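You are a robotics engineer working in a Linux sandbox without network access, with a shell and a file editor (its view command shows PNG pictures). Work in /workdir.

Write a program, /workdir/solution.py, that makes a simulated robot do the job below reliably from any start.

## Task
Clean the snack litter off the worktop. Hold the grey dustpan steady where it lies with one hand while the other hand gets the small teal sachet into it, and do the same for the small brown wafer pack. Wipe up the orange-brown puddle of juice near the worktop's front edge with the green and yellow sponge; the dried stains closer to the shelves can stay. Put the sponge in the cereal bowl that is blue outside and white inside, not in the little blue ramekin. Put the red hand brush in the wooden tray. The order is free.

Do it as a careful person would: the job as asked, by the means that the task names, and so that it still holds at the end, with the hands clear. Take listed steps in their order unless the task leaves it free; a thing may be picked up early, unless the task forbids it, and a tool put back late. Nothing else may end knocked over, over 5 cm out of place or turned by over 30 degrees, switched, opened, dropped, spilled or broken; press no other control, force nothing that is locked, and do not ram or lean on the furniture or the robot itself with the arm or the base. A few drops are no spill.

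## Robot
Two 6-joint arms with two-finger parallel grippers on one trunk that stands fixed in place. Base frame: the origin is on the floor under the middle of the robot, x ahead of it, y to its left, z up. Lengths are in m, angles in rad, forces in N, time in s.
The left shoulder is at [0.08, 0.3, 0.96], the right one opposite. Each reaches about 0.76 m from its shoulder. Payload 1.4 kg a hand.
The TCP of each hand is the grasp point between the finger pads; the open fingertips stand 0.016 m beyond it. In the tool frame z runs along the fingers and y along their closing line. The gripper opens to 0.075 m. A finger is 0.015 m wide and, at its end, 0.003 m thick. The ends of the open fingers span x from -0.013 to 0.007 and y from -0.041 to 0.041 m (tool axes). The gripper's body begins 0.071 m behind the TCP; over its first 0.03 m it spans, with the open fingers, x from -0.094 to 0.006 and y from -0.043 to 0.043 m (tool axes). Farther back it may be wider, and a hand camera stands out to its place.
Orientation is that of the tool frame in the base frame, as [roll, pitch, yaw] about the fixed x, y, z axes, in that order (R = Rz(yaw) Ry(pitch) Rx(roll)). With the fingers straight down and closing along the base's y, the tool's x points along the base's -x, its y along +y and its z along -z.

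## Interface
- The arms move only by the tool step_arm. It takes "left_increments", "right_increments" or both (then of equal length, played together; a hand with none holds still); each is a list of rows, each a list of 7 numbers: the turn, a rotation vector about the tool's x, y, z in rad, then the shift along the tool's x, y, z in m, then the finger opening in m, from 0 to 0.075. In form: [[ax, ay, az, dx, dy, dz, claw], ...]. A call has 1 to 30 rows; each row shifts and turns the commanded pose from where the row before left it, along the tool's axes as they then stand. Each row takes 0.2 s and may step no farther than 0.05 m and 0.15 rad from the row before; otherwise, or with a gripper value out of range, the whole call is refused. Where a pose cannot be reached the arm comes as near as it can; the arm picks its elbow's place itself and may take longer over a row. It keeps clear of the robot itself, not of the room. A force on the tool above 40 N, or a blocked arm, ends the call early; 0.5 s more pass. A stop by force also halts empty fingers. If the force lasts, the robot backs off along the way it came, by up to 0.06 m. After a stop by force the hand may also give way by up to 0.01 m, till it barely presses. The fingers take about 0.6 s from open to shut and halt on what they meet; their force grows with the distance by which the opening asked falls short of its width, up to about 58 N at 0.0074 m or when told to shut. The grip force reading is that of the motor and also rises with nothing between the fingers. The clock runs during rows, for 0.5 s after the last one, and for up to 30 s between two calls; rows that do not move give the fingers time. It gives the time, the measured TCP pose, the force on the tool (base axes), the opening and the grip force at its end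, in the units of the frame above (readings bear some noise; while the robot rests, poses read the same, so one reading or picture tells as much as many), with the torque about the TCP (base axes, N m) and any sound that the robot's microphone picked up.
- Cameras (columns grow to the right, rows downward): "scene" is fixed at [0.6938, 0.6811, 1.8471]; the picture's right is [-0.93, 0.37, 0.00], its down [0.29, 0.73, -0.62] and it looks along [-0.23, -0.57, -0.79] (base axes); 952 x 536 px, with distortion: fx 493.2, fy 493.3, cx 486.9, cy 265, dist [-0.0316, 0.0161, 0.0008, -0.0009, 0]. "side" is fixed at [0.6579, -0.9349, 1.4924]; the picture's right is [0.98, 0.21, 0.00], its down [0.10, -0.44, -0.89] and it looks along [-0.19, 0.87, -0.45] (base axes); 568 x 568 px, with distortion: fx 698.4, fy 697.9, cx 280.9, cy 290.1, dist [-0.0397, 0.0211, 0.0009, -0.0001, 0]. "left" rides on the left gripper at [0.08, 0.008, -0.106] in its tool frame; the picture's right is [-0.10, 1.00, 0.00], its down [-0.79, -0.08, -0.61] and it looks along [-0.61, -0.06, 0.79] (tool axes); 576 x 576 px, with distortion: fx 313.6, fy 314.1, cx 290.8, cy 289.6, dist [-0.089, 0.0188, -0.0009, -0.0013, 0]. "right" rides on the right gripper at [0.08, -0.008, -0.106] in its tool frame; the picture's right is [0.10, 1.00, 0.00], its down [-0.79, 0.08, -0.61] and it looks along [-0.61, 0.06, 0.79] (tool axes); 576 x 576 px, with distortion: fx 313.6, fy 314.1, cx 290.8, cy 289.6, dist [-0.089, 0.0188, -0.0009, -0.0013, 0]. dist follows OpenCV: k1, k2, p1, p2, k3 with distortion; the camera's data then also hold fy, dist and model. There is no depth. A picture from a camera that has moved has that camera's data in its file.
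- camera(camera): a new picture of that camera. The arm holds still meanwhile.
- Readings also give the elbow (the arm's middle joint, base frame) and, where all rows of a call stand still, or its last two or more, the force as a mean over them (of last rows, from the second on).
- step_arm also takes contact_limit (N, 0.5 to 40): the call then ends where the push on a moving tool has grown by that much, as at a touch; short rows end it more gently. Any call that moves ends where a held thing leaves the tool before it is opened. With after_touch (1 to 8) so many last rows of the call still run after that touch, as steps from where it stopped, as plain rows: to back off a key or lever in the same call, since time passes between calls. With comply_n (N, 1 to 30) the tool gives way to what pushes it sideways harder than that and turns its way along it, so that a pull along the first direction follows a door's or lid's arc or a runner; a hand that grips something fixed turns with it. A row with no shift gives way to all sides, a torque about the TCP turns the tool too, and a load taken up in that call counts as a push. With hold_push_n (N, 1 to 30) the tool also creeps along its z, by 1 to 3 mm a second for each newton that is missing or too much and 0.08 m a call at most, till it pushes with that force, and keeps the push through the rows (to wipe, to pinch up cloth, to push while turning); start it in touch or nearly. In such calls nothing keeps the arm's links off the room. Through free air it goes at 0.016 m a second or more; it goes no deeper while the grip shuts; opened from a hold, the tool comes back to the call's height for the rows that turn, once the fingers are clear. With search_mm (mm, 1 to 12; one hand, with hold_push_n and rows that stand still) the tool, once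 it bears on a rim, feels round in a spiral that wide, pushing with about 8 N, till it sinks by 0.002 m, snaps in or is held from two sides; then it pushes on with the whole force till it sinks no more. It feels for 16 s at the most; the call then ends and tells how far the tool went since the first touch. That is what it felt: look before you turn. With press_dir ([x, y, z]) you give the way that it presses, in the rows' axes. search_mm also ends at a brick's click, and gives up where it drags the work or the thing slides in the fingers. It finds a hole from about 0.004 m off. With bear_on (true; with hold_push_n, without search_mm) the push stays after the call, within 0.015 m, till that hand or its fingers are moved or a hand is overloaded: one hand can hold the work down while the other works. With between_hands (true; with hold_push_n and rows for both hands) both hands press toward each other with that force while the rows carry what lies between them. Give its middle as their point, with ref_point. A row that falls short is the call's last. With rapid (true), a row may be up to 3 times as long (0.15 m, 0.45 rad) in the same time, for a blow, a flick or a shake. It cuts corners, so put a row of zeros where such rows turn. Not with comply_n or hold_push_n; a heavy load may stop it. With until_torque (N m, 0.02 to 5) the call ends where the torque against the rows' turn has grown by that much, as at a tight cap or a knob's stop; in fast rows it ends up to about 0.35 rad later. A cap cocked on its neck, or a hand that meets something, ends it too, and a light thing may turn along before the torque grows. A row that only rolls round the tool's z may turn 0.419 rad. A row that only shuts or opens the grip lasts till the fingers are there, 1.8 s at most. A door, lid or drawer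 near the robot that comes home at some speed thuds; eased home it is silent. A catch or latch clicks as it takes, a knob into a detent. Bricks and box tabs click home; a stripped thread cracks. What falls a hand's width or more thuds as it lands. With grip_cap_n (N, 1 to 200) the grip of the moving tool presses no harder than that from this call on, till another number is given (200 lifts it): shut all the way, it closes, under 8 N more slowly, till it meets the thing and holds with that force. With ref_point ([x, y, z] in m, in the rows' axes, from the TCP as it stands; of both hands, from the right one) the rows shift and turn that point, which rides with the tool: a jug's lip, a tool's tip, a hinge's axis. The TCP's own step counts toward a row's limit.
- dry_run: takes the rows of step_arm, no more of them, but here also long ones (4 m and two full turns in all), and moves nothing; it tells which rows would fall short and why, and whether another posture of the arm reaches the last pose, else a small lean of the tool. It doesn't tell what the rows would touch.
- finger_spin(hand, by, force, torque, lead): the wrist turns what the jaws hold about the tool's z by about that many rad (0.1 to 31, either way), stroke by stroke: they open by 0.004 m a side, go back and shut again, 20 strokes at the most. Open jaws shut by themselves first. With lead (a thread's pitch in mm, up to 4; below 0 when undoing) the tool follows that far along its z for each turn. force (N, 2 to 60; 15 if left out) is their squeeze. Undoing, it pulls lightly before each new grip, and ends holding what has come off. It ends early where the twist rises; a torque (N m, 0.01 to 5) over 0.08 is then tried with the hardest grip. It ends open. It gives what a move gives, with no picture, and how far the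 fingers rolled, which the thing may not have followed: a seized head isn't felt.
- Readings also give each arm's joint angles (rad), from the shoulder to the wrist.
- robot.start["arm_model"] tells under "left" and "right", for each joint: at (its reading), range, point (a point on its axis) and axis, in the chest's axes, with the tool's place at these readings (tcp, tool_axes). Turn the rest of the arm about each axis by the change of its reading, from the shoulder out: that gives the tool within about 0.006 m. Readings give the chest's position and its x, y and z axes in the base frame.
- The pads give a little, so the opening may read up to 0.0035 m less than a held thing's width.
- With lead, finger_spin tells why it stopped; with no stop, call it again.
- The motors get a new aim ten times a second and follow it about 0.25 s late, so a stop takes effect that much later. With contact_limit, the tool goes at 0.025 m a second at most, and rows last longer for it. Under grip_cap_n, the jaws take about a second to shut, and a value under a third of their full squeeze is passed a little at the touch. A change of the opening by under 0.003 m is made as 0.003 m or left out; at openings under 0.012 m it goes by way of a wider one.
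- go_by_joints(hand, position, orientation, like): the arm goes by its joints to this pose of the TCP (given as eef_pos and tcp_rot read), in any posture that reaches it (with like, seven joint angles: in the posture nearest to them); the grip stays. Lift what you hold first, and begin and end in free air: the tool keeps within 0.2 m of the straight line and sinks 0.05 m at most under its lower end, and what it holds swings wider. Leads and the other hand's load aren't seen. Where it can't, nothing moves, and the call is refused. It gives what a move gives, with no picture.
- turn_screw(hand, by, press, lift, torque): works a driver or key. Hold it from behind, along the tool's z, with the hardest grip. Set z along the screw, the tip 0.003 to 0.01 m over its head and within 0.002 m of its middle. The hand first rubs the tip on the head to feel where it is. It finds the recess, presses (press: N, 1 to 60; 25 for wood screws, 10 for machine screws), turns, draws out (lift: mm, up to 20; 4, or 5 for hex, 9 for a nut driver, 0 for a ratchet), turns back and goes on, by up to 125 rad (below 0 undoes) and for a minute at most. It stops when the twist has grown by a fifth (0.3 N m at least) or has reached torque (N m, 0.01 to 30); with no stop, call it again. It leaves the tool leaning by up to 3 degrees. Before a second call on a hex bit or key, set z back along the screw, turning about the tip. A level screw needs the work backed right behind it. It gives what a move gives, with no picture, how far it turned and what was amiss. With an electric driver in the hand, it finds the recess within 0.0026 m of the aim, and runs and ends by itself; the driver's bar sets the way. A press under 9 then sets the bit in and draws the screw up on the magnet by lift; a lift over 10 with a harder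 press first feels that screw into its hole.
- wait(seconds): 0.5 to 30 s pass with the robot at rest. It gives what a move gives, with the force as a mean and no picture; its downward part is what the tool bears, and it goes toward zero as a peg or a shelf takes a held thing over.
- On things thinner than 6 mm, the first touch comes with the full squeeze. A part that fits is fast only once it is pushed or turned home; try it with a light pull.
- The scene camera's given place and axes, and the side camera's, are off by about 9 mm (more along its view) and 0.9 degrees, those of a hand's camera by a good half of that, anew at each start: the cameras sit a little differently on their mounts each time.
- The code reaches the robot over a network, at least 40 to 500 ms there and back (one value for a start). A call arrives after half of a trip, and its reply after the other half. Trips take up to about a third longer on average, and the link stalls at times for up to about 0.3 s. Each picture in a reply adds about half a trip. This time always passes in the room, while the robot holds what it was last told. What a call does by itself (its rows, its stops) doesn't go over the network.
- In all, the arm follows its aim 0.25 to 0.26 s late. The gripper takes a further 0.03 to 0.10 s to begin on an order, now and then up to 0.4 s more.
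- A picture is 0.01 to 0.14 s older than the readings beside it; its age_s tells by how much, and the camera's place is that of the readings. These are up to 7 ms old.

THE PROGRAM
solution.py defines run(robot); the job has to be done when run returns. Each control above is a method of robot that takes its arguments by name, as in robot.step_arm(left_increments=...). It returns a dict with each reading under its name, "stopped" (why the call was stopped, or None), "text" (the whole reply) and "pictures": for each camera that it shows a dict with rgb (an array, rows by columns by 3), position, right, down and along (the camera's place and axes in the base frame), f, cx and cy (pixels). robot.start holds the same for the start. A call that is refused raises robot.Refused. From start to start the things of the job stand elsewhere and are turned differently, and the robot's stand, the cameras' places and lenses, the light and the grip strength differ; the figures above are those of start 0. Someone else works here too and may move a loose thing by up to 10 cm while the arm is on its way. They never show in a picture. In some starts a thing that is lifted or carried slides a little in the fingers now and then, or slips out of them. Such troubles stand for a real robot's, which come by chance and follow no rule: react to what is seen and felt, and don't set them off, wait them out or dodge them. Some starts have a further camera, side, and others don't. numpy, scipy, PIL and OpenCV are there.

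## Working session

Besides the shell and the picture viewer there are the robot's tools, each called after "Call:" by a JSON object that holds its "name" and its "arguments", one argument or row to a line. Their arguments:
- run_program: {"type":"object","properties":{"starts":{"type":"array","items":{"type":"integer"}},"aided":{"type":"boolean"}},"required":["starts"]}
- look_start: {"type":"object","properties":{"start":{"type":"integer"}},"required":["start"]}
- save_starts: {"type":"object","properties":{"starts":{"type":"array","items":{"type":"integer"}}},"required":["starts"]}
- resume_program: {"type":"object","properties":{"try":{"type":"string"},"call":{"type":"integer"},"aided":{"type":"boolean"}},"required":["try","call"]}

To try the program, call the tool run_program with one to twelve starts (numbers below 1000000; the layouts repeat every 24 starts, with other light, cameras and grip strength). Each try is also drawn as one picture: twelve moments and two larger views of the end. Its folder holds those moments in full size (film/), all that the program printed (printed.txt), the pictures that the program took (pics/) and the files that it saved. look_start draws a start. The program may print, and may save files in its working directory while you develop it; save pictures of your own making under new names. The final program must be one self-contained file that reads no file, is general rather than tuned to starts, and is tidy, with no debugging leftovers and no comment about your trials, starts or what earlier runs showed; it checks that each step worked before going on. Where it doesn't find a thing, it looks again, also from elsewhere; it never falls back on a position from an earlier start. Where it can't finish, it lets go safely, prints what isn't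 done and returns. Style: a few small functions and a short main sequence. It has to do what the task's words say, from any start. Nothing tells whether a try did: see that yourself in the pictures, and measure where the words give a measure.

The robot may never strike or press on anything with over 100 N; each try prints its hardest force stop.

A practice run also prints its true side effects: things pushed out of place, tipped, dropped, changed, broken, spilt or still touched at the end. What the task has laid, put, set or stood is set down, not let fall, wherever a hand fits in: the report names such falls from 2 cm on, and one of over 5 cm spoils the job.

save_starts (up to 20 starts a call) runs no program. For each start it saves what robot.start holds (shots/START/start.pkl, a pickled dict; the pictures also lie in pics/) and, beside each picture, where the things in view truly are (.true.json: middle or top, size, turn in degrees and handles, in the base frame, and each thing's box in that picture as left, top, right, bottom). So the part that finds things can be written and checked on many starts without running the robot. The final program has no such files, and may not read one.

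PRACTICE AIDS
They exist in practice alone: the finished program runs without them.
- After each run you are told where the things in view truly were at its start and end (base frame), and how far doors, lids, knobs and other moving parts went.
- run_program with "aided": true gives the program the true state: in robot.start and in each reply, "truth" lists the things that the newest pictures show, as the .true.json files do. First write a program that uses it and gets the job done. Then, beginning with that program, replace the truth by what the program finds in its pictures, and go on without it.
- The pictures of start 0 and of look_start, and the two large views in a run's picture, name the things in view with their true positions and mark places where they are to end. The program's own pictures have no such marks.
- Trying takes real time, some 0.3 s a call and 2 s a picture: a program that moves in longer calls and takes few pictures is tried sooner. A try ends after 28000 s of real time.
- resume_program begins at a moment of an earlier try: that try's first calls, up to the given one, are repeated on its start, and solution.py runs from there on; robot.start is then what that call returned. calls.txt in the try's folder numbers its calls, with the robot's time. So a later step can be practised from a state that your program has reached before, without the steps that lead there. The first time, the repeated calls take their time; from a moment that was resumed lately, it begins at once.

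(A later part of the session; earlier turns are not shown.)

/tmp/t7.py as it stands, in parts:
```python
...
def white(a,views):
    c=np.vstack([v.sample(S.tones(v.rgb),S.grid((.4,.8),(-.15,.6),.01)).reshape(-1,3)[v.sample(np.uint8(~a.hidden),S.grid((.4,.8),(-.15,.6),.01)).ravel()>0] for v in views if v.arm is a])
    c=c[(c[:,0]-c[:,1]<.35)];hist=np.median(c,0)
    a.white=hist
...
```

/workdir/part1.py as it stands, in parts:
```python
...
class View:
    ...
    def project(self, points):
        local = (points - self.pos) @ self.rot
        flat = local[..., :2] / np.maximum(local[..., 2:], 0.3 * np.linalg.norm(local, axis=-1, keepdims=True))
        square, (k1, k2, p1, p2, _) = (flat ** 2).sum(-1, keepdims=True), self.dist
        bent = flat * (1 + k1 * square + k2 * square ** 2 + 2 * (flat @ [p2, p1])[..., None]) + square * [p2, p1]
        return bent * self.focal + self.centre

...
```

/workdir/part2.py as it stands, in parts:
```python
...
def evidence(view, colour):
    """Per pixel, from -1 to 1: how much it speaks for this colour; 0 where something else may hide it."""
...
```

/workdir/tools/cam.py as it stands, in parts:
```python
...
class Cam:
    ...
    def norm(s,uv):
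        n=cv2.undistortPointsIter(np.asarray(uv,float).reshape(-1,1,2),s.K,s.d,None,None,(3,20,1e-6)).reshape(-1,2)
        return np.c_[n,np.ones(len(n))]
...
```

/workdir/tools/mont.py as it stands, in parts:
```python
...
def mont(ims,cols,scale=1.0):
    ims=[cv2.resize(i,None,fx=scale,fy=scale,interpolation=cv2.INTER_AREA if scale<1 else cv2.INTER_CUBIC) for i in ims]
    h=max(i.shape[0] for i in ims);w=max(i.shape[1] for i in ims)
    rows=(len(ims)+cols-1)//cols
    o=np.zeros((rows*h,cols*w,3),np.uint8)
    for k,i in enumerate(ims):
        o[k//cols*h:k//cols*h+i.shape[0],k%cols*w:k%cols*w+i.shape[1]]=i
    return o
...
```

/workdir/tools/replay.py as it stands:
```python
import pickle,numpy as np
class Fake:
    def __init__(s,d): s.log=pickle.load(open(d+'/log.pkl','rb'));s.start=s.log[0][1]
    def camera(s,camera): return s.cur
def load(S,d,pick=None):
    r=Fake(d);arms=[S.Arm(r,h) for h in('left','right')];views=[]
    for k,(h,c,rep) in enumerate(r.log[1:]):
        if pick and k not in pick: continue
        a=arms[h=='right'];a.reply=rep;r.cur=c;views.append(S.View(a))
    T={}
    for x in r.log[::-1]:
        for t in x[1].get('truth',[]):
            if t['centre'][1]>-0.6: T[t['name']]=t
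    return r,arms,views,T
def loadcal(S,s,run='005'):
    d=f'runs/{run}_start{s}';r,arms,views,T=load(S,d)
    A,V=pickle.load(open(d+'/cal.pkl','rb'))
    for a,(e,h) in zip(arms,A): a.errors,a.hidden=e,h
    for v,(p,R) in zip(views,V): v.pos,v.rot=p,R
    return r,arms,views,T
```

View /workdir/view/a.png

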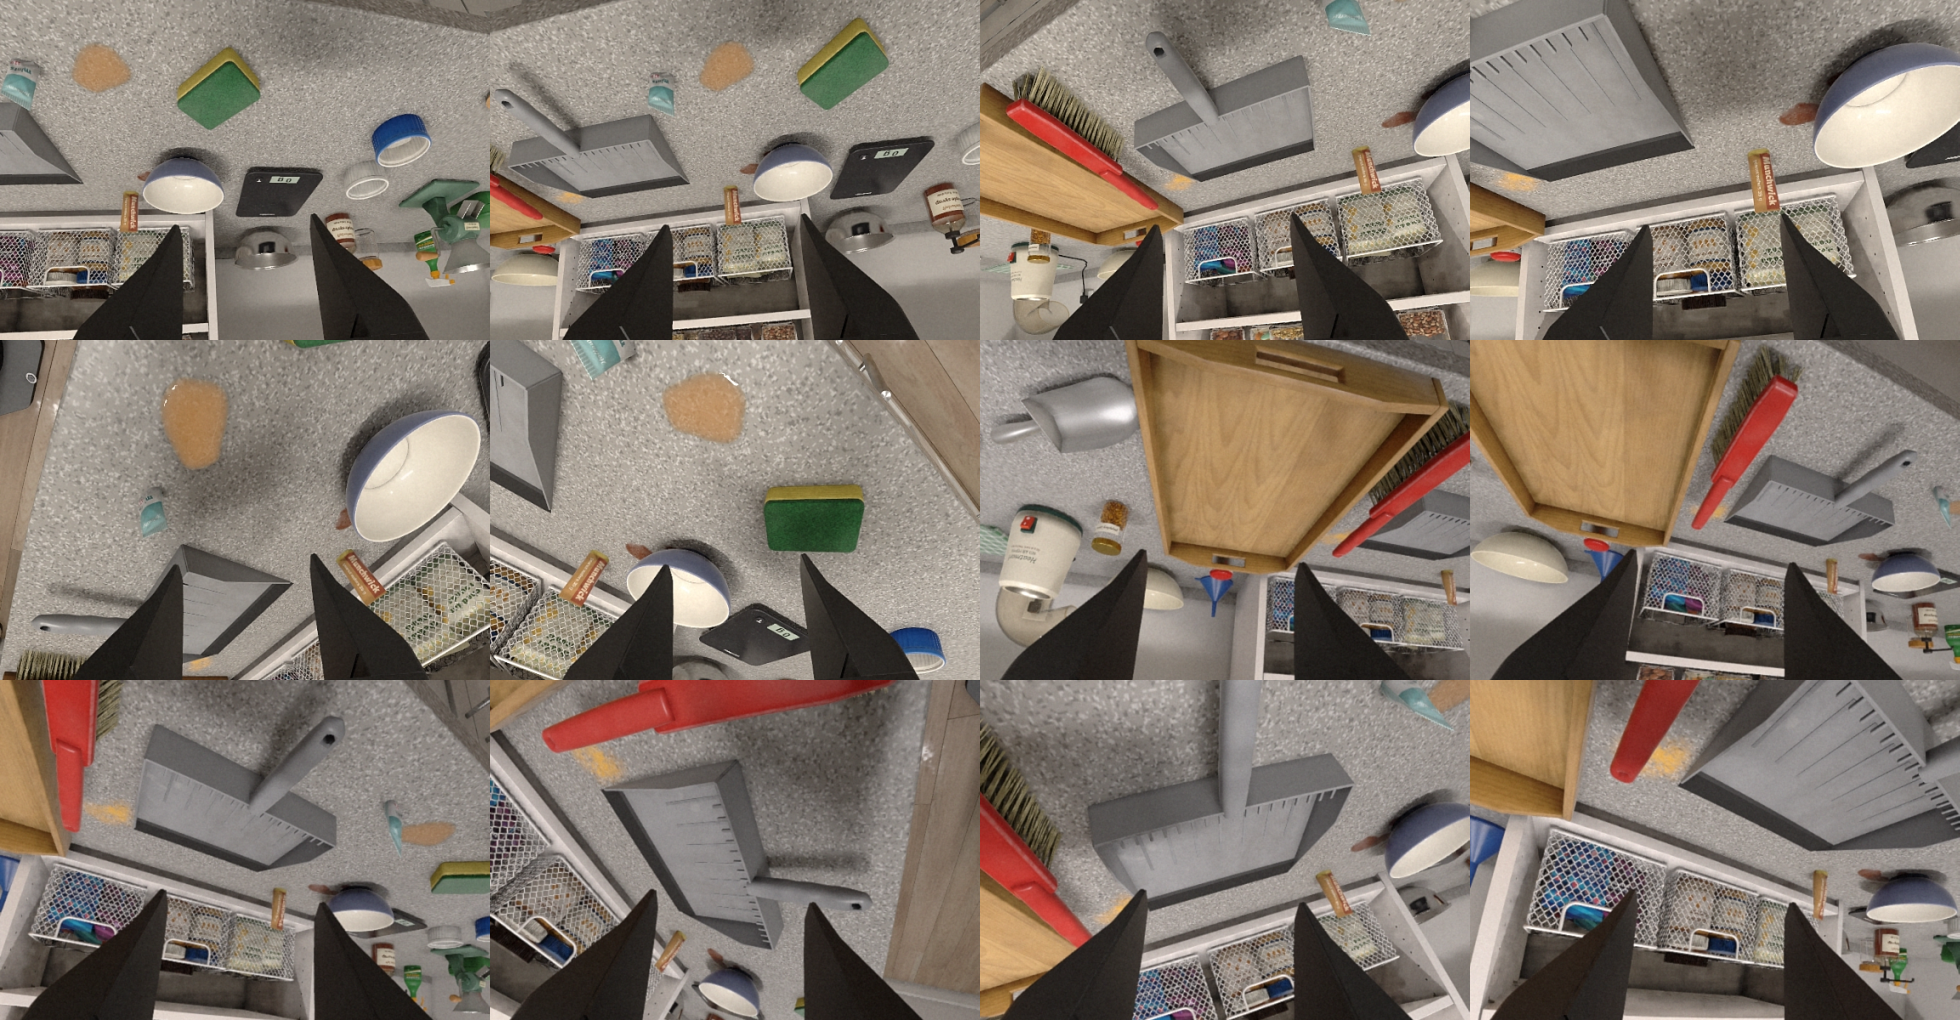

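```bash
cd /workdir
cat > /tmp/t8.py <<'E'
import sys;sys.path[:0]=['/workdir','/workdir/tools','/tmp']
import part2 as S,cv2,numpy as np
from replay import *;from mont import mont
from t7 import white
ims=[]
for s in (0,1,2,3,4,7,8,10,12,15,19,21):
    r,arms,views,T=loadcal(S,s)
    for a in arms: white(a,views)
    for n in ('mint sachet','wafer pack'):
        c=np.array(T[n]['centre'])+[.01,-.005,0]
        best=[]
        for v in views:
            p=v.project(c)
            if 40<p[0]<536 and 40<p[1]<300 and not v.arm.hidden[int(p[1]),int(p[0])]: best.append((np.linalg.norm(v.pos-c),v,p))
        best.sort(key=lambda b:b[0])
        for d,v,p in best[:2]:
            h=.075*314/d
            im=cv2.warpAffine(v.rgb[...,::-1].copy(),np.array([[-80/h,0,80+80/h*p[0]],[0,-80/h,80+80/h*p[1]]]),(160,160),flags=cv2.INTER_CUBIC)
            ims.append(im)
cv2.imwrite('view/a.png',mont(ims,12,1))
E
python3 /tmp/t8.py
```

```text
(no output)
```

View /workdir/view/a.png

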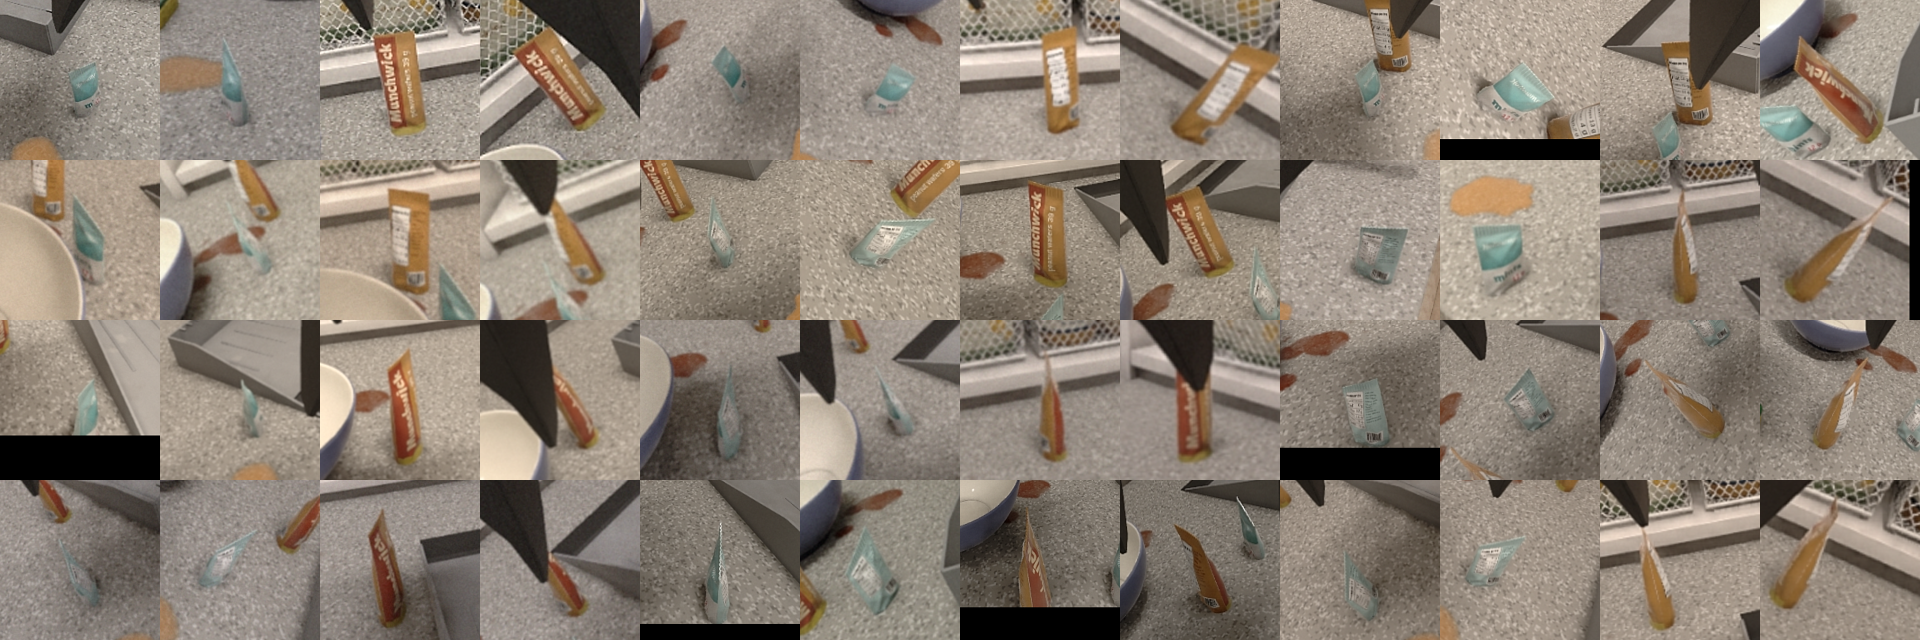

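```bash
cd /workdir && cat > /tmp/t9.py <<'E'
import sys;sys.path[:0]=['/workdir','/workdir/tools','/tmp']
import part2 as S,cv2,numpy as np
from replay import *;from mont import mont
from t7 import white
ims=[]
for s in (4,12,3):
    r,arms,views,T=loadcal(S,s)
    for a in arms: white(a,views)
    for k in (2,8):
        v=views[k]
        ims.append(v.rgb[:330,:,::-1].copy())
        e=S.evidence(v,'steel');d=S.evidence(v,'dark')
        ims.append(np.uint8(127.5*(1+np.dstack([e,e*0-1,d])))[:330])
cv2.imwrite('view/a.png',mont(ims,4,.8))
E
python3 /tmp/t9.py
```

```text
(no output)
```

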